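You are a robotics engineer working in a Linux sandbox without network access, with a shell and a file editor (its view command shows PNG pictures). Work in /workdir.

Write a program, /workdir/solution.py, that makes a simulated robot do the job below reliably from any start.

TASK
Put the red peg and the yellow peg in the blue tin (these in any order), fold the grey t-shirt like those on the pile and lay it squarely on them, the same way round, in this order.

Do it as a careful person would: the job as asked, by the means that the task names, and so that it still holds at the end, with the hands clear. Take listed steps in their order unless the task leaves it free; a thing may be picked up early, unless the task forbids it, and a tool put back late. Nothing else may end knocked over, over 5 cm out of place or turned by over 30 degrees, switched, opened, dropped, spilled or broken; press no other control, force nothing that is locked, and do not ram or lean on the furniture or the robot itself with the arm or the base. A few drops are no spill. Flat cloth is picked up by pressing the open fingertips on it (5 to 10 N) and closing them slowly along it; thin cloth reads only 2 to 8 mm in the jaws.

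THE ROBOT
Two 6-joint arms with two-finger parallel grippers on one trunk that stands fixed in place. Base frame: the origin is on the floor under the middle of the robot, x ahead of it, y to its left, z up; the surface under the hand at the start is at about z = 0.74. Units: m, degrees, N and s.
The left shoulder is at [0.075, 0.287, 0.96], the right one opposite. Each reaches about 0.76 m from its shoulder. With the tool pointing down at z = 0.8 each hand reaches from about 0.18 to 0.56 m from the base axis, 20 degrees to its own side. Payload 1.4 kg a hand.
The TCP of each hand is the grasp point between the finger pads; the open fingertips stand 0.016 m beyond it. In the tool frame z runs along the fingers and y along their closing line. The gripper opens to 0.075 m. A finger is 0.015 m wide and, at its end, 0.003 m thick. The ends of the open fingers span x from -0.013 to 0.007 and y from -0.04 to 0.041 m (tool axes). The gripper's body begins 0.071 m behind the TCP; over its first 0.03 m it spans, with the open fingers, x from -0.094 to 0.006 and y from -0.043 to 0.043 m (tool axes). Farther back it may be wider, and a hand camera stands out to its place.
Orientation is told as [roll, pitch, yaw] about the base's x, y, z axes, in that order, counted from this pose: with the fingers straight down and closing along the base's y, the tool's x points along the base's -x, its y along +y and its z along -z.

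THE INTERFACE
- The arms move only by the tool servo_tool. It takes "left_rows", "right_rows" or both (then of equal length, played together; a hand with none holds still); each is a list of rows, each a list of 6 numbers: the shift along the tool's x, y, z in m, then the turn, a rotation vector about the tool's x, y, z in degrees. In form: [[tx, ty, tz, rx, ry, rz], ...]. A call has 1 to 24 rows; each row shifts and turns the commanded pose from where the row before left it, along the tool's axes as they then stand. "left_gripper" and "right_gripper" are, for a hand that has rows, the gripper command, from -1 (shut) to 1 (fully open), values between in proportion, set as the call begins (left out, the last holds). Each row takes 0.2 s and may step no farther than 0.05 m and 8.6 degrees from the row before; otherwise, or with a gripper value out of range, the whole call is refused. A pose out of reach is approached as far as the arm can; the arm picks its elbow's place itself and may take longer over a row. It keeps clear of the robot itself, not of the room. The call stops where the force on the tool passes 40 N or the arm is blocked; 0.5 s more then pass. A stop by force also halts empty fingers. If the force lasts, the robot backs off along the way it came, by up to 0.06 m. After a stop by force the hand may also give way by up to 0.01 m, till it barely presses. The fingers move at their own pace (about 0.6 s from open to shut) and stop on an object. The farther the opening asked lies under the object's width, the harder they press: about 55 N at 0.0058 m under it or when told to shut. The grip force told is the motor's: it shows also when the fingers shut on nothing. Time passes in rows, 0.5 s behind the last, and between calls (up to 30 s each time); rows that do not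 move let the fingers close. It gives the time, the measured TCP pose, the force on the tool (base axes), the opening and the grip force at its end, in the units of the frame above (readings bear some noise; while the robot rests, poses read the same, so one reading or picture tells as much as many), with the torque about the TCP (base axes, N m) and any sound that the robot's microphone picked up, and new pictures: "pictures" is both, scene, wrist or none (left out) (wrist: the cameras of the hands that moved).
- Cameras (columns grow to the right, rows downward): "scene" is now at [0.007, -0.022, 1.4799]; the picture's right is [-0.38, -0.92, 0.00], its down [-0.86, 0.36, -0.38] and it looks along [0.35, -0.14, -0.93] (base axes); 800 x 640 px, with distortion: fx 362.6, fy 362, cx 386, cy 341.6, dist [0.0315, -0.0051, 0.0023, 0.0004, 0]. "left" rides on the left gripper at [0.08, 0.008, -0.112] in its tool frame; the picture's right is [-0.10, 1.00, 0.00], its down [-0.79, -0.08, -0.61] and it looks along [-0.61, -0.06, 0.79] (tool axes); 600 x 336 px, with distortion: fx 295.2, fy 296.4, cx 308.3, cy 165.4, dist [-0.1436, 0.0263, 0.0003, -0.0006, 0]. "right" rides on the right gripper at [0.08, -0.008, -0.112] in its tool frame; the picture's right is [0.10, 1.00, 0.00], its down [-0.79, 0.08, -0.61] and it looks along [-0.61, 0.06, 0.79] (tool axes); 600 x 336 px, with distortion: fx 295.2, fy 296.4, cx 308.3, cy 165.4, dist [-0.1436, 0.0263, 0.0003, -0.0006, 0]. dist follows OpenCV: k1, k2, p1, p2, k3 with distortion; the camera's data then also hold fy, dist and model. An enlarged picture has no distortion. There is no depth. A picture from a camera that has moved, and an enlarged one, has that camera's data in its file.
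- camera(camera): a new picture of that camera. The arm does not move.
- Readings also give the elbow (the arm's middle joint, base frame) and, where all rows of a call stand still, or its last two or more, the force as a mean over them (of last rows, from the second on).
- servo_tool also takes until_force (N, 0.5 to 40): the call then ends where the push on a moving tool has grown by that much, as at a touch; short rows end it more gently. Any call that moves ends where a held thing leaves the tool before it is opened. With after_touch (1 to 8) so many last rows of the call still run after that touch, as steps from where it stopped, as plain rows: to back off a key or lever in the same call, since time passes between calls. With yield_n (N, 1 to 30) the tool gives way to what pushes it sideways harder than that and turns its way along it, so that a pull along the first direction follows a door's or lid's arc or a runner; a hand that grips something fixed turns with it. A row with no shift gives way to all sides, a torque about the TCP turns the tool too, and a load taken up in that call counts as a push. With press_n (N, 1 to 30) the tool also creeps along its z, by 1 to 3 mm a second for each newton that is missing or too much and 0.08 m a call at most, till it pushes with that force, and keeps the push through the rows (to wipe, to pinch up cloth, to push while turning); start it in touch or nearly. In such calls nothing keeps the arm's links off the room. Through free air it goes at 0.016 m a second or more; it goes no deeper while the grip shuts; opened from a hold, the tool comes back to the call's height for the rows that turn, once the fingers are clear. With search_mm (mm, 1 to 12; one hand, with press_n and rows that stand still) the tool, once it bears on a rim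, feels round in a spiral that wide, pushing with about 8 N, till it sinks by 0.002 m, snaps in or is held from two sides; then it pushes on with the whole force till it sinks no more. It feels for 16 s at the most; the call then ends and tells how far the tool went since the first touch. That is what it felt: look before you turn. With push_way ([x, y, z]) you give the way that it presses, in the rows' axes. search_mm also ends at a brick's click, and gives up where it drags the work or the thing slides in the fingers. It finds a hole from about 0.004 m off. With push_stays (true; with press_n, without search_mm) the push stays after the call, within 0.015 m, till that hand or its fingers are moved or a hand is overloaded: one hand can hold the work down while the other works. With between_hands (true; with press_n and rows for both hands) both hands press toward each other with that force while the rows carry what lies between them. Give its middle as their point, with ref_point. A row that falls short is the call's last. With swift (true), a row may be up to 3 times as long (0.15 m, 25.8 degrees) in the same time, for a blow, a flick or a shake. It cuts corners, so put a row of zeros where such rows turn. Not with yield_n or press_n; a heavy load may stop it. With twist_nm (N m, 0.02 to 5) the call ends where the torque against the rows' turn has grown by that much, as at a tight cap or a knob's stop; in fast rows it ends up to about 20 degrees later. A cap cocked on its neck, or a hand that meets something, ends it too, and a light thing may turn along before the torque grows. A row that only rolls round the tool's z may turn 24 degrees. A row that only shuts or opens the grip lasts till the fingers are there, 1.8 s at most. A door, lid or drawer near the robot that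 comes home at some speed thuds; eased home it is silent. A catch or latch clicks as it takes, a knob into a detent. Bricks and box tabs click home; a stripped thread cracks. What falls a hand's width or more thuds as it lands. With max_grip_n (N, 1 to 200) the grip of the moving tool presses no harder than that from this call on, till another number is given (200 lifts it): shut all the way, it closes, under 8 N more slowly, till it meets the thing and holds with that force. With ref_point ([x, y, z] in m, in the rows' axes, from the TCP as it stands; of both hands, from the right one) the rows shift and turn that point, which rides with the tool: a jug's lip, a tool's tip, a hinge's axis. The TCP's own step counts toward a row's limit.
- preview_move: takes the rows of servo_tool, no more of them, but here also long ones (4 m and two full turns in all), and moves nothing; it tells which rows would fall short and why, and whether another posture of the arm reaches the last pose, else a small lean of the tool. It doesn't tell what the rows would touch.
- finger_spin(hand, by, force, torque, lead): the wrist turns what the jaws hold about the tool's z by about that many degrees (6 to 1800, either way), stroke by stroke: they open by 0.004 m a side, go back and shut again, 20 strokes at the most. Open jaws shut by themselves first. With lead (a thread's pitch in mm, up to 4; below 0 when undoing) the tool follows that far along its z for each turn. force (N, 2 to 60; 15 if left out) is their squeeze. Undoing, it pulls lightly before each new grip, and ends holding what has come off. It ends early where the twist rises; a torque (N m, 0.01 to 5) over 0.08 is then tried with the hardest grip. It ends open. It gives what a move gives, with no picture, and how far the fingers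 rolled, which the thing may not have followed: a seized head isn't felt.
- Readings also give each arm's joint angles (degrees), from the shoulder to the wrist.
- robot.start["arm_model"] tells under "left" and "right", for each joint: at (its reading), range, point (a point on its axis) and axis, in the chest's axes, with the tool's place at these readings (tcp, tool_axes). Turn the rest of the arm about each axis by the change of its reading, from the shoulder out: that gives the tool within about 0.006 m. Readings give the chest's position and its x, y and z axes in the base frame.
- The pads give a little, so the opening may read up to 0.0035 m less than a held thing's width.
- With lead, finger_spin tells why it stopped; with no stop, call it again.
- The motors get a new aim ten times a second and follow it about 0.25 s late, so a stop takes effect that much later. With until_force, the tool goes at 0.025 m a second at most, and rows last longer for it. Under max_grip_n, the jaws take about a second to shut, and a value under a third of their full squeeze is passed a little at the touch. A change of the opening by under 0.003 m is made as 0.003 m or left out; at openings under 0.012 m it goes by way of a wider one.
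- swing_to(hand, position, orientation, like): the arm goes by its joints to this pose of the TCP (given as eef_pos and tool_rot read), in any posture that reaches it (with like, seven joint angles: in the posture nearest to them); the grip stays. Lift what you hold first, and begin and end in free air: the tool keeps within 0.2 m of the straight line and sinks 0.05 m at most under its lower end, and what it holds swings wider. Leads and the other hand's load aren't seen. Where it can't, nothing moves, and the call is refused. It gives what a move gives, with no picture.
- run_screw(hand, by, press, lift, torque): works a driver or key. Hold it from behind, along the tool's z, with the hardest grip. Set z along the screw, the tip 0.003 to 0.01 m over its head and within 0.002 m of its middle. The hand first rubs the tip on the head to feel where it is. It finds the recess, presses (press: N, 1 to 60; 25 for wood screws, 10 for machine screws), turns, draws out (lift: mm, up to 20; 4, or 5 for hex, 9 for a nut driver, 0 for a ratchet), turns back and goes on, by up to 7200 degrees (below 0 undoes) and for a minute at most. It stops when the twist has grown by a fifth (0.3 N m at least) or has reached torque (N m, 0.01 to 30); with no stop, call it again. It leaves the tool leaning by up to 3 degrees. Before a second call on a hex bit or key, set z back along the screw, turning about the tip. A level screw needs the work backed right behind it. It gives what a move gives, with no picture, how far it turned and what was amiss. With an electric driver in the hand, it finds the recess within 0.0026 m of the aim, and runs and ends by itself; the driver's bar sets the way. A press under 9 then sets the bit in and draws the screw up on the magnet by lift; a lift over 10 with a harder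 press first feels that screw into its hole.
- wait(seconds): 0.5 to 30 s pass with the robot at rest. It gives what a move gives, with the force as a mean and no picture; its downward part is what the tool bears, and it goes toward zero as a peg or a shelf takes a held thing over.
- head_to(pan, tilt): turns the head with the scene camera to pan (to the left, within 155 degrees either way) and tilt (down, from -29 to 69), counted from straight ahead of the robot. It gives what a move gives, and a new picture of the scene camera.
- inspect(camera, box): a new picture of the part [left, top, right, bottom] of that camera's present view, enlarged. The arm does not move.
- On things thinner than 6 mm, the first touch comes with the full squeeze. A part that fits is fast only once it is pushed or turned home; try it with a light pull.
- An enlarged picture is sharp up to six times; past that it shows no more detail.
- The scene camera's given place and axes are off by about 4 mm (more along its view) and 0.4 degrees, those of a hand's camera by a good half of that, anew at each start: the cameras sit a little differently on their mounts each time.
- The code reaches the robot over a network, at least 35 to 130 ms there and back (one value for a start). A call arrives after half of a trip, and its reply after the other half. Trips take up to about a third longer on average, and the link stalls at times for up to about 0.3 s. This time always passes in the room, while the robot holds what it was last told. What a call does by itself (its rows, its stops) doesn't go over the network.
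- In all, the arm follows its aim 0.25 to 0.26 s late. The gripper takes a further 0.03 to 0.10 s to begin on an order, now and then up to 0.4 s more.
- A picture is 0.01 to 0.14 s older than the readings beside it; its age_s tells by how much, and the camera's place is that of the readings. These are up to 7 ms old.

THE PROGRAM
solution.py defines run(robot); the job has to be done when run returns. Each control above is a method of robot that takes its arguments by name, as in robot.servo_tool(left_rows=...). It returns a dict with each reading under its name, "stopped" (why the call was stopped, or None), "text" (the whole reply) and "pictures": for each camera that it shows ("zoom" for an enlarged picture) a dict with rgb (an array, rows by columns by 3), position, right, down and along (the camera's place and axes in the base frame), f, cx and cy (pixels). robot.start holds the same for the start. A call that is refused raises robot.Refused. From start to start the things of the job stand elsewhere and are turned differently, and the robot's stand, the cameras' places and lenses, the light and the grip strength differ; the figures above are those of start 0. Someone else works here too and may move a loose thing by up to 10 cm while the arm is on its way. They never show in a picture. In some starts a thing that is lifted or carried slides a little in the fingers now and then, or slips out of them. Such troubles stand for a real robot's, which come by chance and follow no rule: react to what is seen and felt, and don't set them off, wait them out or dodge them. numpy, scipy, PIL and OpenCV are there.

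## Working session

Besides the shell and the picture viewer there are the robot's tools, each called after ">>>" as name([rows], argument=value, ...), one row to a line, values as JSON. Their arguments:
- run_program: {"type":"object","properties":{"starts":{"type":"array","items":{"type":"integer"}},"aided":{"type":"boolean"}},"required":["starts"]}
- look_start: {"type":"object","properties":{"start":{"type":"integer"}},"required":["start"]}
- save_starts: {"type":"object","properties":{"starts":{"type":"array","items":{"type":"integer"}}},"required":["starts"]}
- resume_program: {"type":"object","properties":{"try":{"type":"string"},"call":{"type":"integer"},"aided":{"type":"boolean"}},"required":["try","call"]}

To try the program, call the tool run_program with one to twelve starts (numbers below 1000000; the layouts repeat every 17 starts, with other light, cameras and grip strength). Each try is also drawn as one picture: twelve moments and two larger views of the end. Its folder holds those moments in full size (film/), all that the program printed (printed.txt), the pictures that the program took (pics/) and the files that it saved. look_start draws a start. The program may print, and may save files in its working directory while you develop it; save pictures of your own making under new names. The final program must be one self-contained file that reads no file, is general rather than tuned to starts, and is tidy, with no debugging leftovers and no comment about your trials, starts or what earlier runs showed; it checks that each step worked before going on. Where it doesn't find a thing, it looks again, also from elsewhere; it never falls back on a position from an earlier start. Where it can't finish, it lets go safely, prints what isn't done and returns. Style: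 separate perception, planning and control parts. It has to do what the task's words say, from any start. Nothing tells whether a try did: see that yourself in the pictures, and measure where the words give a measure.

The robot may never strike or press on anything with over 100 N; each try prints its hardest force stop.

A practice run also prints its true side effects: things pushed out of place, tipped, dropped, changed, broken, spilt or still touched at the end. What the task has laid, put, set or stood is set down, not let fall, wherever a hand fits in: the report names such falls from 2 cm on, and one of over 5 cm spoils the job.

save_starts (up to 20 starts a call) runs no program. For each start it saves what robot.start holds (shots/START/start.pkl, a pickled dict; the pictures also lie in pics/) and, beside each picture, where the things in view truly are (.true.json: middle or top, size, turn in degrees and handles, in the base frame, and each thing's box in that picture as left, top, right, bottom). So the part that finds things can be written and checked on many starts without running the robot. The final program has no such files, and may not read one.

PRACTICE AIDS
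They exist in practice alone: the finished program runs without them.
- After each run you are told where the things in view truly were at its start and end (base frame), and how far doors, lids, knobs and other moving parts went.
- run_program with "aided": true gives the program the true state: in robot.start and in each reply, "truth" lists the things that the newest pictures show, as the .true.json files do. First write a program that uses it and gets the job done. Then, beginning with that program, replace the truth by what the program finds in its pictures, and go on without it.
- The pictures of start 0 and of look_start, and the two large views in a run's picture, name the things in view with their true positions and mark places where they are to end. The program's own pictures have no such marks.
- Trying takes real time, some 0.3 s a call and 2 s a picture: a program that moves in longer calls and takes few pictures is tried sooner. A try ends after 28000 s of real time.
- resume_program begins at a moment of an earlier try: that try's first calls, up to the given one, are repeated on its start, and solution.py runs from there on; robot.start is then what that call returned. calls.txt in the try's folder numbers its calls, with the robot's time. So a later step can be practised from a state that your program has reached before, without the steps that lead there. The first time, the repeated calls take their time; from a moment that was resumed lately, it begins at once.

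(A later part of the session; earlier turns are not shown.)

```bash
cd /workdir && cat src/1_base.py src/2_see.py
```

```text
"""Put two pegs in a tin, fold a t-shirt like those on a pile and lay it on the pile.

The shirt lies face down with its collar away from the robot. Its sides are folded in and its
shoulders are folded over onto its hem, which leaves it face up. It is then turned round on the
table, slid beside the pile and drawn onto the pile by one corner.

Lengths are in m, angles in degrees and forces in N. A garment's own frame has u towards the
collar and v to the left of that.
"""
import re
from contextlib import suppress
from dataclasses import dataclass

import cv2
import numpy as np
from scipy import ndimage
from scipy.optimize import least_squares
from scipy.spatial.transform import Rotation

# ======================================================================================
# The things and the robot
# ======================================================================================

TABLE = 0.74
LAYER = 0.003                              # one thickness of the shirt
PEG_SIZE = np.array([0.076, 0.02, 0.016])
TIN_INSIDE = np.array([0.104, 0.094])
TIN_WALL, TIN_FLOOR, TIN_RIM = 0.003, 0.744, 0.775
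FOLDED_SIZE = np.array([0.244, 0.215])
PILE_TOP = 0.781
# The left half of the flat shirt, from the hem's corner round the sleeve to the collar.
HALF_SHIRT = np.array([(0, 0.182), (0.288, 0.182), (0.276, 0.216), (0.376, 0.279),
                       (0.386, 0.273), (0.444, 0.169), (0.481, 0.073), (0.495, 0.057),
                       (0.481, 0.03), (0.477, 0)])
SHIRT_LENGTH = HALF_SHIRT[:, 0].max()
NECK = HALF_SHIRT[-1, 0]

SIDE = {"left": 1, "right": -1}
OTHER = {"left": "right", "right": "left"}
SHOULDER = {hand: np.array([0.06, 0.3 * side, 0.96]) for hand, side in SIDE.items()}
PLATE_FRONT, PLATE_TOP, PLATE_HALF_WIDTH = 0.165, 0.877, 0.49    # the space kept round the arms' plate
FULL_OPENING = 0.075
FINGERTIP = np.array([-0.003, 0, 0.016])   # in the tool frame
TOOL_DOWN = np.diag([-1.0, 1.0, -1.0])


class Setback(Exception):
    """A step did not work."""


class Slip(Setback):
    """Cloth has slipped out of a hand."""


# ======================================================================================
# Geometry
# ======================================================================================

def wrap(angle, period=360):
    return (angle + period / 2) % period - period / 2


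def heading(vector):
    return float(np.degrees(np.arctan2(vector[1], vector[0])))


def direction(angle):
    return np.array([np.cos(np.radians(angle)), np.sin(np.radians(angle))])


def distance(a, b):
    """Distance between two points, seen from above."""
    return float(np.hypot(a[0] - b[0], a[1] - b[1]))


def at_height(points, z):
    points = np.asarray(points, float)[..., :2]
    return np.concatenate([points, np.full(points.shape[:-1] + (1,), z)], axis=-1)


def signed_distance(polygon, points):
    """Distances of points from a polygon's outline, negative inside it."""
    edges = np.roll(polygon, -1, axis=0) - polygon
    spokes = np.reshape(points, (-1, 1, 2)) - polygon
    along = np.clip((spokes * edges).sum(-1) / ((edges ** 2).sum(-1) + 1e-18), 0, 1)
    gaps = np.linalg.norm(spokes - along[..., None] * edges, axis=-1).min(axis=1)
    straddles = (spokes[..., 1] < 0) != (spokes[..., 1] < edges[:, 1])
    leftward = edges[:, 0] * spokes[..., 1] > edges[:, 1] * spokes[..., 0]
    inside = (straddles & (leftward == (edges[:, 1] > 0))).sum(axis=1) % 2 == 1
    return np.where(inside, -gaps, gaps)


def along_sides(polygon, spacing=0.003):
    """Points all round a polygon."""
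    return np.vstack([np.linspace(a, b, 1 + int(distance(a, b) / spacing), endpoint=False)
                      for a, b in zip(polygon, np.roll(polygon, -1, axis=0))])


def robust_fit(misfit, guess, spread, scales):
    """Parameters within about spread of guess that make most of misfit's values small."""
    guess, spread = np.asarray(guess, float), np.asarray(spread, float)
    step = np.zeros(len(guess))
    for scale in scales:
        def residuals(step):
            errors = misfit(guess + step * spread) / scale
            return np.r_[0.6 * np.sign(errors) * np.sqrt(np.log1p(errors ** 2)), step]
        step = least_squares(residuals, step, xtol=1e-4, ftol=1e-4, max_nfev=40).x
    return guess + step * spread


@dataclass(frozen=True)
class Frame:
    """A place and a direction on the table."""
    origin: np.ndarray
    yaw: float

    @property
    def axes(self):
        return np.array([direction(self.yaw), direction(self.yaw + 90)])

    def to_base(self, points):
        return self.origin + np.asarray(points, float) @ self.axes

    def to_own(self, points):
        return (np.asarray(points, float)[..., :2] - self.origin) @ self.axes.T


@dataclass(frozen=True)
class Box(Frame):
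    """A rectangle on the table, with its origin in the middle."""
    size: np.ndarray

    def corner(self, signs):
        return self.to_base(np.multiply(signs, self.size) / 2)

    @property
    def polygon(self):
        return self.corner([(1, 1), (-1, 1), (-1, -1), (1, -1)])


def tool_axes(yaw, tilt=0.0, roll=0.0):
    """The tool's axes. Tilt points the fingers along yaw, roll points them to the left of it."""
    angles = np.stack(np.broadcast_arrays(roll, np.negative(tilt), yaw), axis=-1)
    return Rotation.from_euler("xyz", angles, degrees=True).as_matrix() @ TOOL_DOWN


def tip_offset(axes):
    """From the TCP to the middle of the fingertips, at the height of their lower edge."""
    return axes @ FINGERTIP - 0.01 * np.abs(axes[..., 2, :1]) * [0, 0, 1]


@dataclass(frozen=True)
class Pose:
    """Where a hand's fingertips are and how its tool is turned."""
    tip: np.ndarray
    axes: np.ndarray

    @property
    def tcp(self):
        return self.tip - tip_offset(self.axes)

    @property
    def angles(self):
        """Yaw, tilt and roll."""
        roll, pitch, yaw = Rotation.from_matrix(self.axes @ TOOL_DOWN).as_euler("xyz", degrees=True)
        return np.array([yaw, -pitch, roll])

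    def shifted(self, shift):
        return Pose(self.tip + shift, self.axes)

    def raised(self, height):
        return self.shifted([0, 0, height])

    def turn_to(self, other):
        """The rotation vector, about the tool's axes, that gives the other pose's axes."""
        return Rotation.from_matrix(self.axes.T @ other.axes).as_rotvec(degrees=True)

    def towards(self, other, share):
        turn = Rotation.from_rotvec(self.turn_to(other) * share, degrees=True).as_matrix()
        return Pose(self.tip + (other.tip - self.tip) * share, self.axes @ turn)


def shirt_polygon(folds):
    """The shirt's outline; folds tells, for each side that is folded in, how wide it is at hem and shoulder."""
    def half(fold):
        if fold is None:
            return HALF_SHIRT
        shoulder = np.interp(fold[1], HALF_SHIRT[:3:-1, 1], HALF_SHIRT[:3:-1, 0])
        return np.vstack([(0, fold[0]), (shoulder, fold[1]), HALF_SHIRT[6:]])

    return np.vstack([half(folds.get("left")), half(folds.get("right"))[-2::-1] * [1, -1]])


# ======================================================================================
# Perception
# ======================================================================================

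def disc(radius):
    size = 2 * max(1, int(round(radius))) + 1
    return cv2.getStructuringElement(cv2.MORPH_ELLIPSE, (size, size))


def opened(mask, radius):
    return cv2.morphologyEx(mask.astype(np.uint8), cv2.MORPH_OPEN, disc(radius)) > 0


def closed(mask, radius):
    return cv2.morphologyEx(mask.astype(np.uint8), cv2.MORPH_CLOSE, disc(radius)) > 0


def grown(mask, radius):
    return cv2.dilate(mask.astype(np.uint8), disc(radius)) > 0


def contours(mask, least=30):
    """The outer contours of a mask's patches of at least so many pixels, largest first."""
    found, _ = cv2.findContours(mask.astype(np.uint8), cv2.RETR_EXTERNAL, cv2.CHAIN_APPROX_NONE)
    found = sorted(found, key=cv2.contourArea, reverse=True)
    return [contour[:, 0] for contour in found if cv2.contourArea(contour) >= least]


def enclosing_box(points):
    """The smallest rectangle round points, with its u along the longer side."""
    centre, size, angle = cv2.minAreaRect(np.float32(points * 1000))
    yaw = angle if size[0] >= size[1] else angle + 90
    return Box(np.array(centre) / 1000, wrap(yaw, 180), np.sort(size)[::-1] / 1000)


class Picture:
    """A camera's picture, with its geometry and with the colours that tell the things apart.

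    Colours are ratios between channels and are counted from the green table's, so they hold
    in shadow and under a colour cast.
    """

    def __init__(self, data):
        self.position = np.array(data["position"], float)
        self.axes = np.array([data["right"], data["down"], data["along"]], float)
        self.focal = np.array([data["f"], data.get("fy", data["f"])], float)
        self.centre = np.array([data["cx"], data["cy"]], float)
        self.lens = np.array(data.get("dist", np.zeros(5)), float)
        smooth = cv2.GaussianBlur(np.float32(data["rgb"]), (0, 0), 1.0)
        red, green, blue = np.moveaxis(np.log(smooth + 6), -1, 0)
        self.shape, self.brightness = red.shape, red
        greenness = green - (red + blue) / 2
        sample = (greenness > 0.15) & (greenness < 0.35) & (red < green)
        if not sample.any():
            sample = np.ones(self.shape, bool)
        greenness, reddish, yellowish = (channel - np.median(channel[sample])
                                         for channel in (greenness, red - green, green - blue))
        self.table = opened((greenness > -0.11) & (reddish < 0.25), 1)
        self.masks = {"red": (reddish > 0.55) & (reddish - 1.3 * yellowish > 0.55),
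                      "yellow": (yellowish > 0.3) & (reddish > 0.12) & (greenness > 0.02),
                      "orange": (reddish > 0.33) & (yellowish > 0.03),
                      "blue": (reddish + yellowish < -0.33) & (reddish < 0.03)}

    def project(self, points):
        local = (np.asarray(points, float) - self.position) @ self.axes.T
        x, y = np.moveaxis(local[..., :2] / np.maximum(local[..., 2:], 1e-3), -1, 0)
        k1, k2, p1, p2, k3 = self.lens
        r2 = np.minimum(x * x + y * y, 3)
        gain = 1 + r2 * (k1 + r2 * (k2 + r2 * k3))
        bent = [x * gain + 2 * p1 * x * y + p2 * (r2 + 2 * x * x),
                y * gain + 2 * p2 * x * y + p1 * (r2 + 2 * y * y)]
        return np.stack(bent, axis=-1) * self.focal + self.centre

    def rays(self, pixels):
        flat = (np.reshape(pixels, (-1, 1, 2)) - self.centre) / self.focal
        return at_height(cv2.undistortPoints(flat, np.eye(3), self.lens)[:, 0], 1) @ self.axes

    def on_level(self, pixels, z):
        """Where the pixels' rays meet the level z."""
        rays = self.rays(pixels)
        reach = (z - self.position[2]) / np.minimum(rays[:, 2:], -0.02)
        return self.position[:2] + rays[:, :2] * reach

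    def pixels_per_metre(self, point):
        return self.focal[0] / max((point - self.position) @ self.axes[2], 0.05)

    def sample(self, image, points):
        """An image's values at the pixels of points; zero outside the picture."""
        rows_columns = self.project(points)[:, ::-1].T
        return ndimage.map_coordinates(np.float32(image), rows_columns, order=1)

    def filled(self, pixels):
        mask = np.zeros(self.shape, np.uint8)
        cv2.fillPoly(mask, [np.int32(pixels)], 1)
        return mask > 0

    def table_top(self):
        """The part of the picture that the table spans, with what lies on it."""
        patches = contours(opened(self.table, 3), least=0.01 * self.table.size)
        if not patches:
            return np.zeros(self.shape, bool)
        return self.filled(cv2.convexHull(np.vstack(patches)))

    def without_border(self, mask, width=4):
        inner = np.zeros(self.shape, bool)
        inner[width:-width, width:-width] = True
        return mask & inner


# ---------------------------------------------------------------------------- pegs and tin

def find_peg(picture, colour, ground=TABLE):
    """The peg of that colour, taken to lie at that height."""
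    mask = opened(closed(picture.masks[colour] & picture.table_top(), 2), 1)
    boxes = [enclosing_box(picture.on_level(contour, ground + PEG_SIZE[2] / 2)) for contour in contours(mask)]
    pegs = [box for box in boxes if 0.055 < box.size[0] < 0.125 and 0.008 < box.size[1] < 0.05]
    return min(pegs, key=lambda box: abs(box.size[0] - PEG_SIZE[0]), default=None)


def tin_shell(tin):
    """Points round the tin's foot and rim."""
    half = TIN_INSIDE / 2 + TIN_WALL
    corner = half - [(0, 0.008), (0.0024, 0.0024), (0.008, 0)]
    ring = tin.to_base(np.vstack([corner * signs for signs in ((1, 1), (1, -1), (-1, 1), (-1, -1))]))
    return np.vstack([at_height(ring, TABLE), at_height(ring, TIN_RIM)])


def silhouette(picture, points):
    pixels = picture.project(points)
    return pixels[cv2.convexHull(np.float32(pixels), returnPoints=False)[:, 0]]


def convex_part(pixels):
    """Those of a patch's border pixels that lie on its convex hull."""
    hull = np.float64(cv2.convexHull(pixels)[:, 0])
    return pixels[signed_distance(hull, pixels) > -2]


def find_tin(picture):
    """The inside of the blue tin, from a picture of the scene camera."""
    best, best_share = None, 0.55
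    for contour in contours(closed(opened(picture.masks["blue"], 1), 2), least=150):
        rough = enclosing_box(picture.on_level(contour, (TABLE + TIN_RIM) / 2))
        if not 0.08 < rough.size[1] <= rough.size[0] < 0.19:
            continue
        unit = picture.pixels_per_metre(at_height(rough.origin, TABLE))
        patch = picture.filled(contour)
        if picture.table[grown(patch, 0.015 * unit) & ~grown(patch, 0.005 * unit)].mean() < 0.4:
            continue
        edge = convex_part(contour)
        edge = edge[::max(1, len(edge) // 100)]

        def misfit(place):
            shell = silhouette(picture, tin_shell(Frame(place[:2], place[2])))
            return signed_distance(shell, edge) / unit + 0.002      # its colour fades before its edge

        for yaw in (-65, -20, 25, 70):
            place = robust_fit(misfit, [*rough.origin, yaw], [0.02, 0.02, 30], (0.006, 0.002))
            share = np.mean(np.exp(-(misfit(place) / 0.004) ** 2))
            if share > best_share:
                best, best_share = Box(place[:2], wrap(place[2], 180), TIN_INSIDE), share
    return best


def peg_is_in_tin(picture, colour, tin):
    """Whether the peg shows within the tin's rim, and nowhere across it."""
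    rim = picture.project(at_height(tin.polygon, TIN_RIM))
    unit = picture.pixels_per_metre(at_height(tin.origin, TIN_RIM))
    pixels = np.argwhere(opened(picture.masks[colour], 1))[:, ::-1]
    if not len(pixels):
        return False
    gaps = signed_distance(rim, pixels) / unit
    inside, across = np.sum(gaps < 0), np.sum((gaps > 0.004) & (gaps < 0.04))
    return inside / unit ** 2 > 1e-4 and across < 0.03 * inside


# ---------------------------------------------------------------------------- cloth

@dataclass(frozen=True)
class Outline:
    """A patch of cloth: all of its contour, and the points of it that border on bare table."""
    contour: np.ndarray
    edge: np.ndarray
    z: float

    @property
    def area(self):
        return cv2.contourArea(np.float32(self.contour))

    @property
    def middle(self):
        moments = cv2.moments(np.float32(self.contour))
        return np.array([moments["m10"], moments["m01"]]) / moments["m00"]

    def extreme(self, way):
        """The point that lies farthest that way."""
        reach = self.contour @ way
        return self.contour[reach > reach.max() - 0.002].mean(axis=0)


def cloth_outlines(picture, z, least_area=0.012, least_on_table=0.4):
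    """The light patches on the table that are large enough for a garment."""
    unit = picture.pixels_per_metre(np.array([0.45, -0.2, TABLE]))
    top = picture.table_top()
    weight = np.float32(picture.table)
    blur = (int(0.3 * unit) | 1,) * 2
    table_brightness = cv2.blur(picture.brightness * weight, blur) / (cv2.blur(weight, blur) + 1e-6)
    dark = opened(~picture.table & (picture.brightness < table_brightness), 0.012 * unit)
    coloured = grown(opened(np.any(list(picture.masks.values()), axis=0), 0.002 * unit), 2)
    cloth = opened(top & ~picture.table & ~grown(dark, 2) & ~coloured, 0.004 * unit)
    bordering = picture.without_border(grown(picture.table, 2) & ~grown(~top, 0.004 * unit))
    outlines = []
    for contour in contours(cloth, least=least_area * unit ** 2):
        contour = contour[::max(1, int(0.003 * unit))]
        points = picture.on_level(contour, z)
        on_table = bordering[contour[:, 1], contour[:, 0]]
        if on_table.mean() > least_on_table:
            outlines.append(Outline(points, points[on_table], z))
    return outlines


def cloth_edges(picture, z):
    """The points where cloth borders on bare table, also where the arms cut it up in the picture."""
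    return np.vstack([np.zeros((0, 2))] + [outline.edge for outline in cloth_outlines(picture, z, 0.001, 0.05)])


def outline_near(picture, places, z):
    """The patch of cloth that lies nearest to one of these places."""
    def gap(outline):
        return np.linalg.norm(outline.middle - np.reshape(places, (-1, 2)), axis=1).min()

    outlines = [outline for outline in cloth_outlines(picture, z)
                if signed_distance(outline.contour, places).min() < 0.05]
    return min(outlines, key=gap, default=None)


def share_on(polygon, points):
    """The share of points that lie on the polygon's outline."""
    return np.mean(np.abs(signed_distance(polygon, points)) < 0.007)


EDGE_SCALES = (0.03, 0.01, 0.003)


def find_flat_shirt(picture):
    """The frame at the middle of the flat shirt's hem, and the shirt's outline."""
    polygon = shirt_polygon({})
    for outline in cloth_outlines(picture, TABLE + LAYER):
        if outline.area < 0.12:
            continue
        place = robust_fit(
            lambda p: signed_distance(polygon, Frame(p[:2], p[2]).to_own(outline.edge)),
            [*(outline.middle - [SHIRT_LENGTH / 2, 0]), 0], [0.1, 0.1, 30], EDGE_SCALES)
        shirt = Frame(place[:2], place[2])
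        if share_on(polygon, shirt.to_own(outline.edge)) > 0.5:
            whole = shirt.to_base(along_sides(polygon))     # the arms' plate may hide the hem
            hidden = whole[np.linalg.norm(whole[:, None] - outline.edge, axis=-1).min(axis=1) > 0.012]
            return shirt, Outline(outline.contour, np.vstack([outline.edge, hidden]), outline.z)
    return None


def find_half_folded_shirt(picture, expected):
    """The shirt's frame, its outline, and the v of its left fold at hem and shoulder."""
    outline = outline_near(picture, expected.to_base([SHIRT_LENGTH / 2, 0]), TABLE + LAYER)
    if outline is None:
        return None
    fold = FOLDED_SIZE[1] / 2
    place = robust_fit(
        lambda p: signed_distance(shirt_polygon({"left": p[3:]}), Frame(p[:2], p[2]).to_own(outline.edge)),
        [*expected.origin, expected.yaw, fold, fold], [0.05, 0.05, 15, 0.02, 0.02], EDGE_SCALES)
    shirt, left_fold = Frame(place[:2], place[2]), place[3:]
    if share_on(shirt_polygon({"left": left_fold}), shirt.to_own(outline.edge)) < 0.4:
        return None
    return shirt, outline, left_fold


def find_lifted_shirt(picture, expected, side, folds):
    """The shirt's frame while the hands hold up that side of it."""
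    polygon, points = shirt_polygon(folds), cloth_edges(picture, TABLE + LAYER)
    own = expected.to_own(points)
    points = points[(SIDE[side] * own[:, 1] < 0.09) & (np.abs(signed_distance(polygon, own)) < 0.06)]
    if len(points) < 60:
        return None
    place = robust_fit(lambda p: signed_distance(polygon, Frame(p[:2], p[2]).to_own(points)),
                       [*expected.origin, expected.yaw], [0.03, 0.03, 6], EDGE_SCALES)
    shirt = Frame(place[:2], place[2])
    return shirt if share_on(polygon, shirt.to_own(points)) > 0.5 else None


def find_held_fold(picture, expected, side, folds):
    """How wide that side is at hem and shoulder, while the hands still hold it."""
    points = cloth_edges(picture, TABLE + 2 * LAYER)
    points = points[np.abs(signed_distance(shirt_polygon(folds), expected.to_own(points))) < 0.04]
    if len(points) < 60:
        return None

    def misfit(p):
        return signed_distance(shirt_polygon({**folds, side: p[3:]}), Frame(p[:2], p[2]).to_own(points))

    place = robust_fit(misfit, [*expected.origin, expected.yaw, *folds[side]], [0.005, 0.005, 1, 0.02, 0.02], EDGE_SCALES[1:])
    return place[3:] if np.mean(np.abs(misfit(place)) < 0.007) > 0.5 else None


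def fit_box(outline, expected):
    """The rectangle along an outline; of its ways round, the one nearest the expected."""
    rough = enclosing_box(outline.contour)
    period = 180 if expected.size[0] > 1.5 * expected.size[1] else 90
    yaw = expected.yaw + wrap(rough.yaw - expected.yaw, period)
    place = robust_fit(
        lambda p: signed_distance(Box(p[:2], p[2], p[3:]).polygon, outline.edge),
        [*outline.middle, yaw, *expected.size], [0.05, 0.05, 20, 0.03, 0.03], (0.03, 0.012, 0.005))
    return Box(place[:2], place[2], place[3:])


def find_bundle(picture, before, expected, z):
    """The rectangle and the outline of the folded shirt, between where it was and where it was sent."""
    outline = outline_near(picture, np.linspace(before.origin, expected.origin, 5), z)
    if outline is None or len(outline.edge) < 0.7 * len(outline.contour):
        return None
    return fit_box(outline, expected), outline


def find_pile(picture, shirt_at):
    """The rectangle and the outline of the pile, which is apart from the shirt being folded."""
    piles = []
    for outline in cloth_outlines(picture, PILE_TOP - 0.008):
        if signed_distance(outline.contour, shirt_at)[0] < 0:
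            continue
        box = fit_box(outline, Box(outline.middle, 0, FOLDED_SIZE))
        if np.abs(box.size - FOLDED_SIZE).max() < 0.035 and share_on(box.polygon, outline.edge) > 0.5:
            middle = box.to_base([(FOLDED_SIZE[0] - box.size[0]) / 3, 0])   # its collar end slopes away
            piles.append((Box(middle, box.yaw, FOLDED_SIZE), outline))
    return min(piles, key=lambda pile: distance(pile[0].origin, shirt_at), default=None)


def find_hem(picture, expected):
    """The frame at the middle of a strip's near end; the hands may hide the rest of the strip."""
    points = cloth_edges(picture, TABLE + 2 * LAYER)
    points = points[(np.abs(expected.to_own(points) - [0.03, 0]) < [0.13, 0.16]).all(axis=1)]
    if len(points) < 40:
        return None

    def misfit(place):
        end = np.array([(0, 0.5), (0, -0.5), (1, -0.5), (1, 0.5)]) * [1, place[3]]
        return signed_distance(end, Frame(place[:2], place[2]).to_own(points))

    nearest = expected.to_base([np.percentile(expected.to_own(points)[:, 0], 15), 0])
    place = robust_fit(misfit, [*nearest, expected.yaw, 0.2], [0.03, 0.03, 6, 0.03], (0.02, 0.006))
    return Frame(place[:2], place[2]) if np.mean(np.abs(misfit(place)) < 0.01) > 0.5 else None


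def find_far_fold(picture, hem):
    """How far from the hem the fold lies on the left and on the right; the hands may hide the rest."""
    points = hem.to_own(cloth_edges(picture, TABLE + 3 * LAYER))
    u, v = points[(np.abs(points - [FOLDED_SIZE[0], 0]) < [0.05, 0.085]).all(axis=1)].T
    if len(u) < 25:
        return None
    return robust_fit(lambda ends: np.interp(-v, [-0.09, 0.09], ends) - u, [np.median(u)] * 2, [0.03] * 2, EDGE_SCALES)


# ---------------------------------------------------------------------------- from a hand

# Where a hand's own fingers show in its camera, as shares of the picture's width and height.
FINGERS_IN_VIEW = np.array([(0.41, 0.33), (0.625, 0.33), (0.83, 0.74), (0.83, 1), (0.2, 1), (0.2, 0.74)])
SHUT_FINGERS_IN_VIEW = np.array([(0.47, 0.35), (0.565, 0.35), (0.71, 0.76), (0.72, 1), (0.31, 1), (0.32, 0.76)])


def seen_from(error, tip, points):
    """Points as the readings place them for a hand that is off by error (shift, then turn)."""
    turn = Rotation.from_rotvec(error[3:], degrees=True).as_matrix()
    return (points - tip - error[:3]) @ turn + tip


def hand_error(picture, tip, outline, radius):
    """How far a hand's fingertips truly lie from tip, by where its camera shows an outline."""
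    near = np.linalg.norm(outline.edge - tip[:2], axis=1) < radius
    points = at_height(outline.edge[near], outline.z)
    table = np.uint8(closed(picture.table, 2))
    gaps = cv2.distanceTransform(table, cv2.DIST_L2, 5) - cv2.distanceTransform(1 - table, cv2.DIST_L2, 5)
    gaps = cv2.GaussianBlur(gaps, (0, 0), 1.5)
    in_view = picture.without_border(~picture.filled(FINGERS_IN_VIEW * picture.shape[::-1]), 12)
    points = points[picture.sample(in_view, points) > 0.5]
    if len(points) < 12:
        return None

    def misfit(error):
        pixels = picture.project(seen_from(error, tip, points))
        return ndimage.map_coordinates(gaps, pixels[:, ::-1].T, order=1, mode="nearest")

    error = robust_fit(misfit, np.zeros(6), [0.008] * 3 + [3.5] * 3, (50, 20, 10, 5, 2.5))
    trusted = np.mean(np.abs(misfit(error)) < 4) > 0.4 and np.abs(error[:3]).max() < 0.03
    return error[:3] if trusted else None


def tin_from_hand(picture, tip, expected):
    """The tin, placed as the readings of the hand whose camera shows it would place it."""
    blue = closed(opened(picture.masks["blue"], 1), 2)
    hidden = (grown(picture.masks["red"] | picture.masks["yellow"], 3)
              | picture.filled(SHUT_FINGERS_IN_VIEW * picture.shape[::-1]))
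    parts = contours(blue & picture.table_top(), least=150)
    if not parts:
        return None
    edge = convex_part(np.vstack(parts))
    rough = picture.on_level((edge.min(axis=0) + edge.max(axis=0)) / 2, (TABLE + TIN_RIM) / 2)[0]
    edge = edge[picture.without_border(~hidden)[edge[:, 1], edge[:, 0]]]
    if len(edge) < 40:
        return None
    edge = edge[::max(1, len(edge) // 150)]

    def misfit(place):
        shell = seen_from(np.r_[0, 0, place[3:], 0], tip, tin_shell(Frame(place[:2], place[2])))
        return signed_distance(silhouette(picture, shell), edge)

    best, best_share = None, 0.5
    for guess in (expected.origin, rough):
        place = robust_fit(misfit, [*guess, expected.yaw, 0, 0, 0],
                           [0.03, 0.03, 10, 0.006, 3, 3], (20, 6, 2))
        share = np.mean(np.abs(misfit(place)) < 2.5)
        if share > best_share:
            best, best_share = Box(place[:2], place[2], TIN_INSIDE), share + 0.1
    return best


def peg_in_hand(picture, colour, middle, along):
    """How far the held peg's middle lies from that point, along the peg; None if not seen."""
    parts = contours(closed(opened(picture.masks[colour], 1), 3), least=100)
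    if not parts:
        return None
    across = np.cross(along, picture.position - middle)
    normal = np.cross(across, along)
    rays = picture.rays(np.vstack(parts))
    points = picture.position + rays * ((middle - picture.position) @ normal / (rays @ normal))[:, None]
    points = points[np.abs((points - middle) @ across) < 0.02 * np.linalg.norm(across)]
    if not len(points):
        return None
    ends = np.percentile((points - middle) @ along, [1, 99])
    return float(ends.mean()) if abs(ends[1] - ends[0] - PEG_SIZE[0]) < 0.035 else None


class Eyes:
    """Takes the scene camera's pictures, and looks again when a thing is not found."""

    HEAD_POSES = ((-20, 62), (0, 55), (-40, 55))

    def __init__(self, robot):
        self.robot = robot
        self.head = None
        self.overview = None

    def whole(self, head=HEAD_POSES[0]):
        if head == self.head:
            reply = self.robot.camera(camera="scene")
        else:
            reply = self.robot.head_to(pan=head[0], tilt=head[1])
        self.head, self.overview = head, Picture(reply["pictures"]["scene"])
        return self.overview

    def close_up(self, place, radius):
        if self.head != self.HEAD_POSES[0]:
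            self.whole()
        ring = at_height([place[:2] + radius * direction(a) for a in range(0, 360, 30)], TABLE)
        pixels = self.overview.project(ring)
        limit = np.array(self.overview.shape[::-1])
        low = np.clip(pixels.min(axis=0), 0, limit - 60)
        high = np.clip(pixels.max(axis=0), low + 60, limit)
        reply = self.robot.inspect(camera="scene", box=[int(x) for x in (*low, *high)])
        return Picture(reply["pictures"]["zoom"])

    def glance(self, finder, place, radius):
        """What finder makes of a single picture, taken while the hands hold something."""
        return finder(self.close_up(place, radius))

    def pictures(self, place, radius):
        if place is not None:
            yield self.close_up(place, radius)
        for head in self.HEAD_POSES:
            yield self.whole(head)

    def find(self, name, finder, place=None, radius=0.35):
        """What finder makes of the first picture that shows the thing."""
        for picture in self.pictures(place, radius):
            found = finder(picture)
            if found is not None:
                return found
        raise Setback(f"the {name} was not found")
```

```bash
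cd /workdir && cat src/3_plan.py
```

```text
# ======================================================================================
# Planning
# ======================================================================================

UPPER_ARM, FOREARM, ELBOW_OFFSET = 0.264, 0.2522, 13.8
WRIST_LINK, WRIST_TO_TCP = 0.074, np.array([0.044, 0, 0.1663])
# The outermost points of a hand in its tool frame: its camera, then its body's corners.
HAND_CORNERS = np.array([(x, side * y, z) for x, y, z in
                         ((0.097, 0.01, -0.128), (-0.092, 0.061, -0.061), (0.005, 0.061, -0.059))
                         for side in (-1, 1)])
HAND_CAMERA, CAMERA_RADIUS = np.array([0.08, 0, -0.112]), 0.035
WRIST_ROOM = 0.145          # between a wrist and the other arm
TRAVEL_HEIGHT = 0.85
GOOD_MARGIN = 10


def azimuth(hand, point):
    return heading(np.asarray(point)[:2] - SHOULDER[hand][:2])


def sag(hand, tip):
    """How far a stretched arm hangs below its readings."""
    return np.array([0, 0, -0.03 * max(0.0, distance(tip, SHOULDER[hand]) - 0.3)])


def grid(*ranges):
    return [values.ravel() for values in np.meshgrid(*ranges, indexing="ij")]


def reach_margin(hand, tcp, axes):
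    """The degrees left to the nearest joint stop; 1.7 mm left to full stretch count as one."""
    wrist = tcp - axes @ WRIST_TO_TCP - SHOULDER[hand]
    radius = np.linalg.norm(wrist[..., :2], axis=-1)
    outward = at_height(wrist[..., :2] / radius[..., None], 0)
    fingers, back = axes[..., 2], -axes[..., 0]
    pitch = np.arctan2(-(fingers * outward).sum(-1), -fingers[..., 2])
    sideways = np.arcsin(np.clip(np.cross(outward, fingers)[..., 2], -1, 1))
    ahead = np.cos(pitch)[..., None] * outward - np.sin(pitch)[..., None] * [0, 0, 1]
    roll = np.arctan2((back * np.cross(ahead, fingers)).sum(-1), (back * ahead).sum(-1))
    out, up = radius + WRIST_LINK * np.sin(pitch) - 0.02, wrist[..., 2] + WRIST_LINK * np.cos(pitch)
    span = np.hypot(out, up)

    def angle_between(a, b, opposite):
        return np.arccos(np.clip((a * a + b * b - opposite ** 2) / (2 * a * b), -1, 1))

    shoulder = np.degrees(np.arctan2(out, up) - angle_between(UPPER_ARM, span, FOREARM))
    elbow = 180 - np.degrees(angle_between(UPPER_ARM, FOREARM, span)) + ELBOW_OFFSET
    bend = 180 + np.degrees(pitch) - shoulder - elbow
    return np.min([600 * (UPPER_ARM + FOREARM - span), 175 - elbow, 88 - np.abs(bend),
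                   88 - np.abs(np.degrees(sideways)), 118 - np.abs(np.degrees(roll))], axis=0)


def hand_corners(tcp, axes):
    return tcp[..., None, :] + np.einsum("...ij,kj->...ki", axes, HAND_CORNERS)


def plate_clearance(tcp, axes):
    x, y, z = np.moveaxis(hand_corners(tcp, axes), -1, 0)
    return np.max([x - PLATE_FRONT, z - PLATE_TOP, np.abs(y) - PLATE_HALF_WIDTH], axis=0).min(axis=-1)


def table_clearance(tcp, axes):
    camera = (tcp + axes @ HAND_CAMERA)[..., 2] - CAMERA_RADIUS
    return np.minimum(camera, hand_corners(tcp, axes)[..., 2].min(axis=-1) - 0.012) - TABLE


def shortfall(hand, tcp, axes, margin=GOOD_MARGIN):
    """By how much poses miss being well within reach and clear all round; zero if they don't."""
    clearance = np.minimum(plate_clearance(tcp, axes) - 0.014, table_clearance(tcp, axes))
    return 1.5 * np.maximum(0, margin - reach_margin(hand, tcp, axes)) + 1000 * np.maximum(0, -clearance)


def hand_pose(hand, tip, yaw, tilt, roll=0.0, level=False, partner=None, under=None):
    """The workable pose with the fingertips at tip that is nearest to these angles.

    With level, the roll is kept, so that both fingertips meet the cloth. With partner, the
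    place of the other hand's fingertips, the hand keeps to its own half of the room between.
    With under, the pose of the other hand, the wrist keeps clear of the arm that reaches past.
    """
    tip = np.asarray(tip, float)
    turns, tilts, rolls = grid(np.arange(-45, 46, 5), np.arange(-24, 49, 2),
                               [0] if level else np.arange(-32, 33, 4))
    axes = tool_axes(yaw + turns, tilt + tilts, roll + rolls)
    tcp = tip - tip_offset(axes)
    cost = (turns / 12) ** 2 + (tilts / 12) ** 2 + (rolls / 10) ** 2 + shortfall(hand, tcp, axes)
    if partner is not None:
        across = (hand_corners(tcp, axes) - tip)[..., :2] @ direction(heading(partner[:2] - tip[:2]))
        cost += 1000 * np.maximum(0, across.max(axis=1) - distance(partner, tip) / 2)
    if under is not None:
        arm = Frame(SHOULDER[OTHER[hand]][:2], azimuth(OTHER[hand], under.tcp - under.axes @ WRIST_TO_TCP))
        cost += 1000 * np.maximum(0, WRIST_ROOM - SIDE[hand] * arm.to_own(tcp - axes @ WRIST_TO_TCP)[:, 1])
    return Pose(tip, axes[np.argmin(cost)])


def within_reach(hand, pose):
    """The pose, drawn towards the shoulder and away from the plate as far as needed."""
    inward = -0.004 * at_height(direction(azimuth(hand, pose.tip)), 0)
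    while distance(pose.tip, SHOULDER[hand]) > 0.3 and reach_margin(hand, pose.tcp, pose.axes) < 3:
        pose = pose.shifted(inward)
    while plate_clearance(pose.tcp, pose.axes) < 0.01:
        pose = pose.shifted([0.003, 0, 0.002])
    return pose


def route(hand, start, goal, height=TRAVEL_HEIGHT, steps=8):
    """A way up to a free height, round the shoulder without swinging wide, and down to the goal."""
    def polar(pose):
        bearing = azimuth(hand, pose.tip)
        yaw, tilt, roll = pose.angles
        return np.array([bearing, distance(pose.tip, SHOULDER[hand]), max(pose.tip[2], height),
                         wrap(yaw - bearing), tilt, roll])

    poses, side = [], SIDE[hand]
    widest = max(side * start.tip[1], side * goal.tip[1], 0.45)
    for bearing, radius, z, yaw, tilt, roll in np.linspace(polar(start), polar(goal), steps + 1):
        outward = side * direction(bearing)[1]
        if outward > 0:
            radius = min(radius, (widest - side * SHOULDER[hand][1]) / outward)
        tip = at_height(SHOULDER[hand][:2] + radius * direction(bearing), z)
        poses.append(within_reach(hand, Pose(tip, tool_axes(bearing + yaw, tilt, roll))))
    return poses + [goal]


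# Where the arms hide nothing from the scene camera.
PARKED = {"left": Pose(np.array([0.25, 0.42, 0.985]), tool_axes(20, 10)),
          "right": Pose(np.array([0.07, -0.57, 0.965]), tool_axes(-88, 10))}


# ---------------------------------------------------------------------------- pegs

@dataclass(frozen=True)
class HeldPeg:
    """A peg's middle and its axes (along, across, up), in the tool frame."""
    middle: np.ndarray
    axes: np.ndarray

    @staticmethod
    def taken(peg, ground, pose):
        yaw = pose.angles[0]
        along = direction(yaw + wrap(peg.yaw - yaw, 180))
        lengthwise = at_height(direction(yaw), 0)
        reach = (peg.origin - pose.tcp[:2]) @ along
        middle = reach * lengthwise + [0, 0, ground + PEG_SIZE[2] / 2 - pose.tcp[2]]
        axes = np.array([lengthwise, np.cross([0, 0, 1], lengthwise), [0, 0, 1]])
        return HeldPeg(middle @ pose.axes, axes @ pose.axes)

    @property
    def corners(self):
        signs = np.transpose(grid((-1, 1), (-1, 1), (-1, 1)))
        return self.middle + (signs * PEG_SIZE / 2) @ self.axes

    def slid(self, by):
        return HeldPeg(self.middle + by * self.axes[0], self.axes)


def plan_peg_grasp(hand, peg, ground, tin, yaw=None):
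    """A grasp across the peg; the farther the tin, the flatter, and the nearer to one end.

    With yaw, the hand keeps to that way round if it can.
    """
    far = distance(tin.origin, SHOULDER[hand])
    tilt = np.interp(far, [0.5, 0.6, 0.7], [10, 22, 36])
    from_middle = np.interp(far, [0.6, 0.75], [0, 0.025])
    yaws, tilts, rolls = grid((peg.yaw, peg.yaw + 180), np.arange(0, 61, 2), np.arange(-20, 21, 4))
    axes = tool_axes(yaws, tilts, rolls)
    fingers = axes[:, :, 2]
    beyond = fingers[:, :2] * (PEG_SIZE[2] / 2 - 0.003) / -fingers[:, 2:]
    tips = at_height(peg.origin - from_middle * direction(yaws).T + beyond, ground + 0.003)
    tcp = tips - tip_offset(axes)
    wanted = azimuth(hand, peg.origin) if yaw is None else yaw
    best = np.argmin(((tilts - tilt) / 12) ** 2 + (rolls / 5) ** 2 + (wrap(yaws - wanted) / 60) ** 2
                     + shortfall(hand, tcp, axes) + shortfall(hand, tcp + [0, 0, 0.04], axes, 2))
    return Pose(tips[best], axes[best])


def plan_peg_release(hand, tin, held, lane):
    """The pose that brings the held peg lowest and clearest into the tin; lane picks its half."""
    turns, tilts, nearer, aside = grid(np.arange(-45, 46, 5), np.arange(8, 65, 2),
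                                       np.arange(0, 0.03, 0.004), np.arange(0, 0.017, 0.004))
    yaws = azimuth(hand, tin.origin) + turns
    axes = tool_axes(yaws, tilts)
    along, across = direction(yaws).T, direction(yaws + 90).T
    spots = tin.origin - nearer[:, None] * along + lane * aside[:, None] * across
    footprint = np.stack([spots + a * PEG_SIZE[0] / 2 * along + b * PEG_SIZE[1] / 2 * across
                          for a in (-1, 1) for b in (-1, 1)], axis=1)
    room = (TIN_INSIDE / 2 - np.abs(tin.to_own(footprint))).min(axis=(1, 2))

    fingers = np.transpose(grid([0.007], [-0.016, 0.016], np.arange(0.016, -0.07, -0.006)))
    tcp = at_height(spots, TIN_FLOOR) - axes @ held.middle
    points = tcp[:, None] + np.einsum("nij,kj->nki", axes, np.vstack([held.corners, fingers]))
    inside = (np.abs(tin.to_own(points)) < TIN_INSIDE / 2 - 0.002).all(axis=-1)
    fall = (np.where(inside, TIN_FLOOR, TIN_RIM) + 0.004 - points[..., 2]).max(axis=1)
    fall += np.maximum(0, -0.008 - table_clearance(tcp + fall[:, None] * [0, 0, 1], axes))
    tcp[:, 2] += fall
    stretch = 1.7 * np.maximum(0, 3.6 - reach_margin(hand, tcp, axes))
    best = np.argmax(1000 * (np.minimum(room, 0.013) + 0.25 * aside - 0.15 * fall) - stretch)
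    return Pose(tcp[best] + tip_offset(axes[best]) - 0.005 * at_height(along[best], 0), axes[best])


def plan_tin_lookout(hand, tin, release):
    """A pose over the tin's near side from which the hand's camera sees the tin round the fingers."""
    yaw, tilt, _ = release.angles
    back = min(0.05 * np.tan(np.radians(min(tilt + 30, 80))), 0.125)
    return hand_pose(hand, at_height(tin.origin - back * direction(yaw), TIN_RIM + 0.035), yaw, tilt - 3)


# ---------------------------------------------------------------------------- folding

# Where the sides are pinched, in the shirt's frame (left side).
SLEEVE_GRIP, HEM_GRIP = np.array([0.371, 0.268]), np.array([0.028, 0.173])
SIDE_OPENING, SHOULDER_OPENING, CORNER_OPENING = 0.034, 0.036, 0.055
HALF_WIDTH = 0.103          # of the strip that the folded sides leave; it spreads a little later on
SHOULDER_REACH = 0.6        # the x up to which the hands can take the shoulders


def plan_work_place(shirt, tin):
    """Where the shirt is to lie for folding: each hand reaches the hem's other corner squarely.

    The collar is swung to the right as far as it takes to keep the tin clear.
    """
    right_hem = np.array([max(PLATE_FRONT + 0.07, shirt.origin[0] + 0.008), -0.138])
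    swept = Box(np.array([SHIRT_LENGTH / 2 - 0.01, -0.2]), 0, np.array([SHIRT_LENGTH - 0.02, 0.4 + FOLDED_SIZE[1]]))
    for yaw in range(-3, -25, -1):
        place = Frame(right_hem - Frame(np.zeros(2), yaw).to_base(HEM_GRIP * [1, -1]), yaw)
        if signed_distance(swept.polygon, place.to_own(tin_shell(tin))).min() > 0.025:
            break
    return place


def plan_straightening(shirt):
    """Where the half-folded shirt is drawn to by its right side: away from the tin, and straight."""
    pivot = np.array([SLEEVE_GRIP[0], 0])
    return Frame(shirt.to_base(pivot - [0, 0.03]) - pivot, 0.0)


def hanging_loss(height, tautness=0.12):
    """How much nearer than its length a dragged cloth's edge is when it is held that high."""
    length = np.sqrt(height ** 2 + 2 * tautness * height)
    return length - tautness * np.arcsinh(length / tautness)


def held_spot(frame, pinch, opening, middle):
    """The spot that a pinch holds, in a frame: what lay under the finger nearer the cloth's middle."""
    way = direction(pinch.angles[0] + 90)
    return frame.to_own(pinch.tip[:2] + opening / 2 * way * np.sign(way @ (middle - pinch.tip[:2])))


def pinch_attempts(pose, inward):
    """A pinch, then others farther in on the cloth; most lean on the outer finger, to catch the edge."""
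    yaw, tilt, roll = pose.angles
    inner_finger = np.sign(direction(yaw + 90) @ inward[:2])
    return [Pose(pose.tip + deeper * inward, tool_axes(yaw, tilt, roll + lean * inner_finger))
            for deeper, lean in ((0, 1.5), (0.003, 3.5), (0.006, -2))]


def hand_path(hand, tips, first, last, shares=None, under=None):
    """Poses through tips; shares tell how far the hand's angles have gone over from first to last."""
    shares = shares or np.linspace(0, 1, len(tips) + 1)[1:]
    return [hand_pose(hand, tip, *np.add(first, share * np.subtract(last, first)), under=other)
            for tip, share, other in zip(tips, shares, under or [None] * len(tips))]


def plan_lookout(hand, pinch, height=0.04):
    """A pose over a pinch from which the hand's camera sees the spot beyond the fingertips."""
    yaw, tilt, _ = pinch.angles
    ahead = max(0, 0.04 - height * np.tan(np.radians(min(tilt + 32, 80))))
    return within_reach(hand, pinch.shifted(at_height(ahead * direction(yaw), height)))


def side_angles(angles, side, frame):
    """A hand's angles, given for a frame's left side, as they are on that side."""
    return np.multiply(angles, [SIDE[side], 1, SIDE[side]]) + [frame.yaw, 0, 0]


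@dataclass(frozen=True)
class SideHold:
    """How a hand carries its part of the shirt's left side."""
    grip: np.ndarray    # where it pinches
    height: float       # while it drags the shirt
    loss: float         # how much nearer than its length the cloth then is
    tautening: float    # how far it is shifted towards the collar
    pinching: tuple     # its angles as it pinches,
    dragging: tuple     # while it drags
    laying: tuple       # and as it lays the side down
    way_over: tuple     # (past the fold, height) in lengths of the flap, and the share of its turn


# The hem's flap is short and stiff: it is lifted till it hangs, and then lowered from above.
HEM_HOLD = SideHold(HEM_GRIP, 0.04, 0.004, 0.002, (0, -25, 0), (5, -10, 30), (5, -12, 38),
                    ((0, 1, 0.6), (0.5, 1.3, 1), (0.9, 0.75, 1), (1, 0, 1)))
SLEEVE_HOLD = SideHold(SLEEVE_GRIP, 0.115, 0.021, 0.005, (-18, 22, 0), (-5, 28, 0), (-30, 40, 0),
                       ((0, 0.87, 0.25), (0.5, 0.75, 0.5), (0.87, 0.43, 0.75), (0.985, 0.15, 1)))
SIDE_HOLDS = {side: {OTHER[side]: HEM_HOLD, side: SLEEVE_HOLD} for side in SIDE}
LAYING_HEIGHT = 0.023


def plan_side_pinches(shirt, side):
    """The pinches on a side of the shirt: the other side's hand at the hem, its own at the sleeve."""
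    return {hand: hand_pose(hand, at_height(shirt.to_base(hold.grip * [1, SIDE[side]]), TABLE),
                            *side_angles(hold.pinching, side, shirt), level=True)
            for hand, hold in SIDE_HOLDS[side].items()}


def side_paths(side, tips, first, last, shares):
    """Both hands' paths along a side; the hand at the hem keeps clear of the arm that reaches past."""
    paths = {}
    for hand in (side, OTHER[side]):
        paths[hand] = hand_path(hand, tips[hand], first[hand], last[hand], shares.get(hand), paths.get(side))
    return paths


def pinched_spots(shirt, side, pinches):
    """The spots of a side, in the shirt's frame, that these pinches take."""
    middle = shirt.to_base([SHIRT_LENGTH / 2, 0])
    return {hand: held_spot(shirt, pinches[hand], SIDE_OPENING, middle) + [hold.tautening, 0]
            for hand, hold in SIDE_HOLDS[side].items()}


def dragged_spots(shirt, side, spots, poses):
    """Those spots, set right by where the hands are once they have drawn the cloth taut."""
    own = {hand: shirt.to_own(pose.tip) for hand, pose in poses.items()}
    return {hand: np.array([(spots[hand][0] + own[hand][0]) / 2, own[hand][1] + SIDE[side] * hold.loss])
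            for hand, hold in SIDE_HOLDS[side].items()}


def plan_side_drag(shirt, place, side, pinches):
    """Lift a side and drag the shirt to its place by it."""
    sign, holds, tips = SIDE[side], SIDE_HOLDS[side], {}
    for hand, spot in pinched_spots(shirt, side, pinches).items():
        hold = holds[hand]
        start = pinches[hand].tip[:2] - sign * hanging_loss(hold.height) * shirt.axes[1]
        end = place.to_base(spot - [0, sign * 1.3 * hold.loss])
        tips[hand] = at_height(np.linspace(start, end, 3), TABLE + hold.height)
    return side_paths(side, tips, {hand: pose.angles for hand, pose in pinches.items()},
                      {hand: side_angles(hold.dragging, side, place) for hand, hold in holds.items()}, {})


def plan_side_fold(shirt, side, spots, widths):
    """Take the held spots over, so that the side is left that wide at the hem and at the shoulder."""
    sign, holds, tips = SIDE[side], SIDE_HOLDS[side], {}
    for (hand, hold), width in zip(holds.items(), widths):
        flap = sign * spots[hand][1] - width
        tips[hand] = [at_height(shirt.to_base([spots[hand][0], sign * (width - past * flap)]),
                                TABLE + max(LAYING_HEIGHT, 0.006 + up * flap)) for past, up, _ in hold.way_over]
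    return side_paths(side, tips, {hand: side_angles(hold.dragging, side, shirt) for hand, hold in holds.items()},
                      {hand: side_angles(hold.laying, side, shirt) for hand, hold in holds.items()},
                      {hand: [share for _, _, share in hold.way_over] for hand, hold in holds.items()})


def plan_right_widths(left):
    """At the hem the right side makes up for the left one; at the shoulder it keeps the collar in the middle."""
    return HALF_WIDTH + np.array([-0.3, 0.5]) * np.clip(left - HALF_WIDTH, -0.02, 0.02)


def plan_drawing_in(poses, inward, excess):
    """Draw a laid flap farther over, by each hand as far as the fold lies too far out there."""
    paths = {}
    for hand, too_far in excess.items():
        too_far = np.clip(too_far, 0, 0.02)
        shift = at_height(2 * too_far * inward, 0)
        paths[hand] = [poses[hand].shifted(0.6 * shift).raised(too_far), poses[hand].shifted(shift)]
    return paths


def plan_laying_back(hand, path, now, outward):
    """The way back along a path from where a hand has got to, to lay its cloth out flat again."""
    reached = int(np.argmin([np.linalg.norm(pose.tip - now.tip) for pose in path]))
    back = path[:reached][::-1] or [now]
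    tip = back[-1].tip[:2] + hanging_loss(max(0, back[-1].tip[2] - TABLE)) * outward
    return back + [hand_pose(hand, at_height(tip, TABLE + 0.012), *back[-1].angles[:2])]


def plan_pull_nearer(strip, outline):
    """The right hand's stroke, near the hem, that brings the shoulders within reach; None if they are."""
    corners = shoulder_corners(strip, outline)
    shift = max(np.mean([corner[0] for corner in corners.values()]) - SHOULDER_REACH,
                *(distance(corner, SHOULDER[hand]) - SHOULDER_REACH - 0.03 for hand, corner in corners.items()))
    if shift < 0.015:
        return None
    shift = np.array([-shift - 0.008, 0])
    hem = strip.corner((-1, 0))
    start = hem + max(0.06, PLATE_FRONT + 0.075 - shift[0] - hem[0]) * strip.axes[0]
    end = hand_pose("right", at_height(start + shift, TABLE + 0.006), strip.yaw, -10, level=True)
    return {"right": [end.shifted(at_height(-shift, 0)), end]}


def shoulder_corners(strip, outline):
    return {hand: outline.extreme(direction(strip.yaw + 55 * side)) for hand, side in SIDE.items()}


def edge_pinch(hand, point, outward, tilt, inside=0.012, lean=7, partner=None):
    """A pinch over a thick edge: one finger on the table outside it and one on the cloth."""
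    bearing = azimuth(hand, point)
    yaw = bearing + wrap(heading(outward) + 90 - bearing, 180)
    outer_finger = np.sign(direction(yaw + 90) @ outward)
    tip = at_height(point - inside * outward, TABLE + 0.008)
    return hand_pose(hand, tip, yaw, tilt, -lean * outer_finger, level=True, partner=partner)


def plan_shoulder_pinches(strip, outline):
    corners = shoulder_corners(strip, outline)
    return {hand: edge_pinch(hand, corners[hand] - 0.014 * side * strip.axes[1],
                             direction(strip.yaw + 17 * side), 25, 0.002, 2, corners[OTHER[hand]])
            for hand, side in SIDE.items()}


def plan_both_hands(frame, profile, half_span, angles):
    """Paths side by side along a frame's u; profile and the left hand's angles go by waypoint."""
    return {hand: [hand_pose(hand, at_height(frame.to_base([u, side * half_span]), z),
                             *side_angles(lean, hand, frame), partner=frame.to_base([u, -side * half_span]))
                   for (u, z), lean in zip(profile, angles)]
            for hand, side in SIDE.items()}


class ShoulderFold:
    """Lift the shoulders, which draws the hem away from the robot, and lay them on the hem."""

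    HEIGHT = 0.22
    HANGING, LAYING = (-70, 30, 8), (-90, 25, 18)       # the left hand's angles
    LENGTH = 0.232                                      # from hem to fold, with the collar on the hem

    def __init__(self, strip, outline):
        self.pinches = plan_shoulder_pinches(strip, outline)
        self.lane = Frame(np.mean([pose.tip[:2] for pose in self.pinches.values()], axis=0), strip.yaw)
        held = np.array([held_spot(self.lane, pose, SHOULDER_OPENING, strip.origin) for pose in self.pinches.values()])
        collar = self.lane.to_own([outline.extreme(direction(strip.yaw + 12 * side)) for side in SIDE.values()])
        self.collar = collar.mean(axis=0) - held.mean(axis=0)
        self.half_span = distance(*held) / 2 + 0.005

    def lift(self):
        first = np.mean([(pose.angles - [self.lane.yaw, 0, 0]) * [SIDE[hand], 1, SIDE[hand]]
                         for hand, pose in self.pinches.items()], axis=0)
        profile = [(-0.01, TABLE + 0.05), (-0.005, TABLE + 0.14), (0.01, TABLE + self.HEIGHT)]
        return plan_both_hands(self.lane, profile, self.half_span, np.linspace(first, self.HANGING, 4)[1:])

    def hem_when_lifted(self):
        u = 0.01 + self.collar[0] - SHIRT_LENGTH + hanging_loss(self.HEIGHT, 0.06)
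        return Frame(self.lane.to_base([u, 0]), self.lane.yaw)

    def over(self, hem):
        """The way over; it ends a little short, and aside as far as it takes to centre the collar."""
        end, reach = self.collar[0] + 0.006, FOLDED_SIZE[0] - self.collar[0]
        profile = [(end + reach * ahead, TABLE + 0.015 + reach * up)
                   for ahead, up in ((1, 0.9), (0.65, 0.68), (0.35, 0.42), (0.12, 0.18), (0, 0.02))]
        aside = -np.clip(1.6 * self.collar[1], -0.02, 0.02) - 0.005
        return plan_both_hands(Frame(hem.to_base([0, aside]), hem.yaw), profile, self.half_span,
                               np.linspace(self.HANGING, self.LAYING, 5))


def plan_turning_stroke(bundle, goal):
    """Both hands' poses as they press near opposite corners and turn the bundle to goal."""
    turn = goal.yaw - bundle.yaw
    way = [Frame(origin, bundle.yaw + turn * share)
           for origin, share in zip(np.linspace(bundle.origin, goal.origin, 5), np.linspace(0, 1, 5))]
    spots = np.transpose(grid((-1, 1), (-1, 1))) * (bundle.size / 2 - [0.045, 0.035])
    left = max(spots, key=lambda spot: way[2].to_base(spot)[1])
    paths = {}
    for hand, spot in (("left", left), ("right", -left)):
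        yaw = azimuth(hand, way[2].to_base(spot)) - way[2].yaw
        paths[hand] = [hand_pose(hand, at_height(place.to_base(spot * spread), TABLE + 0.012), yaw + place.yaw, 10,
                                 partner=place.to_base(-spot))
                       for place, spread in zip(way, (1, 1.03, 1.04, 1.04, 1.04))]
    return paths


def trailing_yaw(bundle, lever, way):
    """A bundle's yaw once it has been drawn through way, by the spot at lever from its centre."""
    yaw, inertia = bundle.yaw, (bundle.size ** 2).sum() / 12 + lever @ lever
    for step in np.repeat(np.diff(way, axis=0) / 10, 10, axis=0):
        arm = Frame(np.zeros(2), yaw).to_base(lever)
        yaw += np.degrees((arm[0] * step[1] - arm[1] * step[0]) / inertia)
    return yaw


def plan_drawing_on(hand, bundle, outline, pile, pinch):
    """The way of the held corner, bent so that the bundle comes to trail square on the pile."""
    held = held_spot(bundle, pinch, CORNER_OPENING, bundle.origin)
    lever = held - bundle.to_own(outline.middle)
    start, end = bundle.to_base(held), pile.to_base(held - [(pile.size[0] - bundle.size[0]) / 4, 0])
    pull = direction(pile.yaw + heading(lever))
    bends = [end - 0.6 * distance(start, end) * pull + aside * direction(heading(pull) + 90)
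             for aside in np.arange(-0.04, 0.041, 0.004)]
    bend = min(bends, key=lambda bend: abs(wrap(trailing_yaw(bundle, lever, [start, bend, end]) - pile.yaw)))
    tips = [at_height(place, PILE_TOP + height) for place, height in (
        (pinch.tip[:2] + 0.02 * pull, 0.022), (bend, 0.054), ((bend + end) / 2, 0.085),
        (end - 0.012 * pull, 0.085), (end + 0.003 * pull, 0.02))]
    return hand_path(hand, tips, pinch.angles, (heading(pull) + 90, 25, 8)), pull
```

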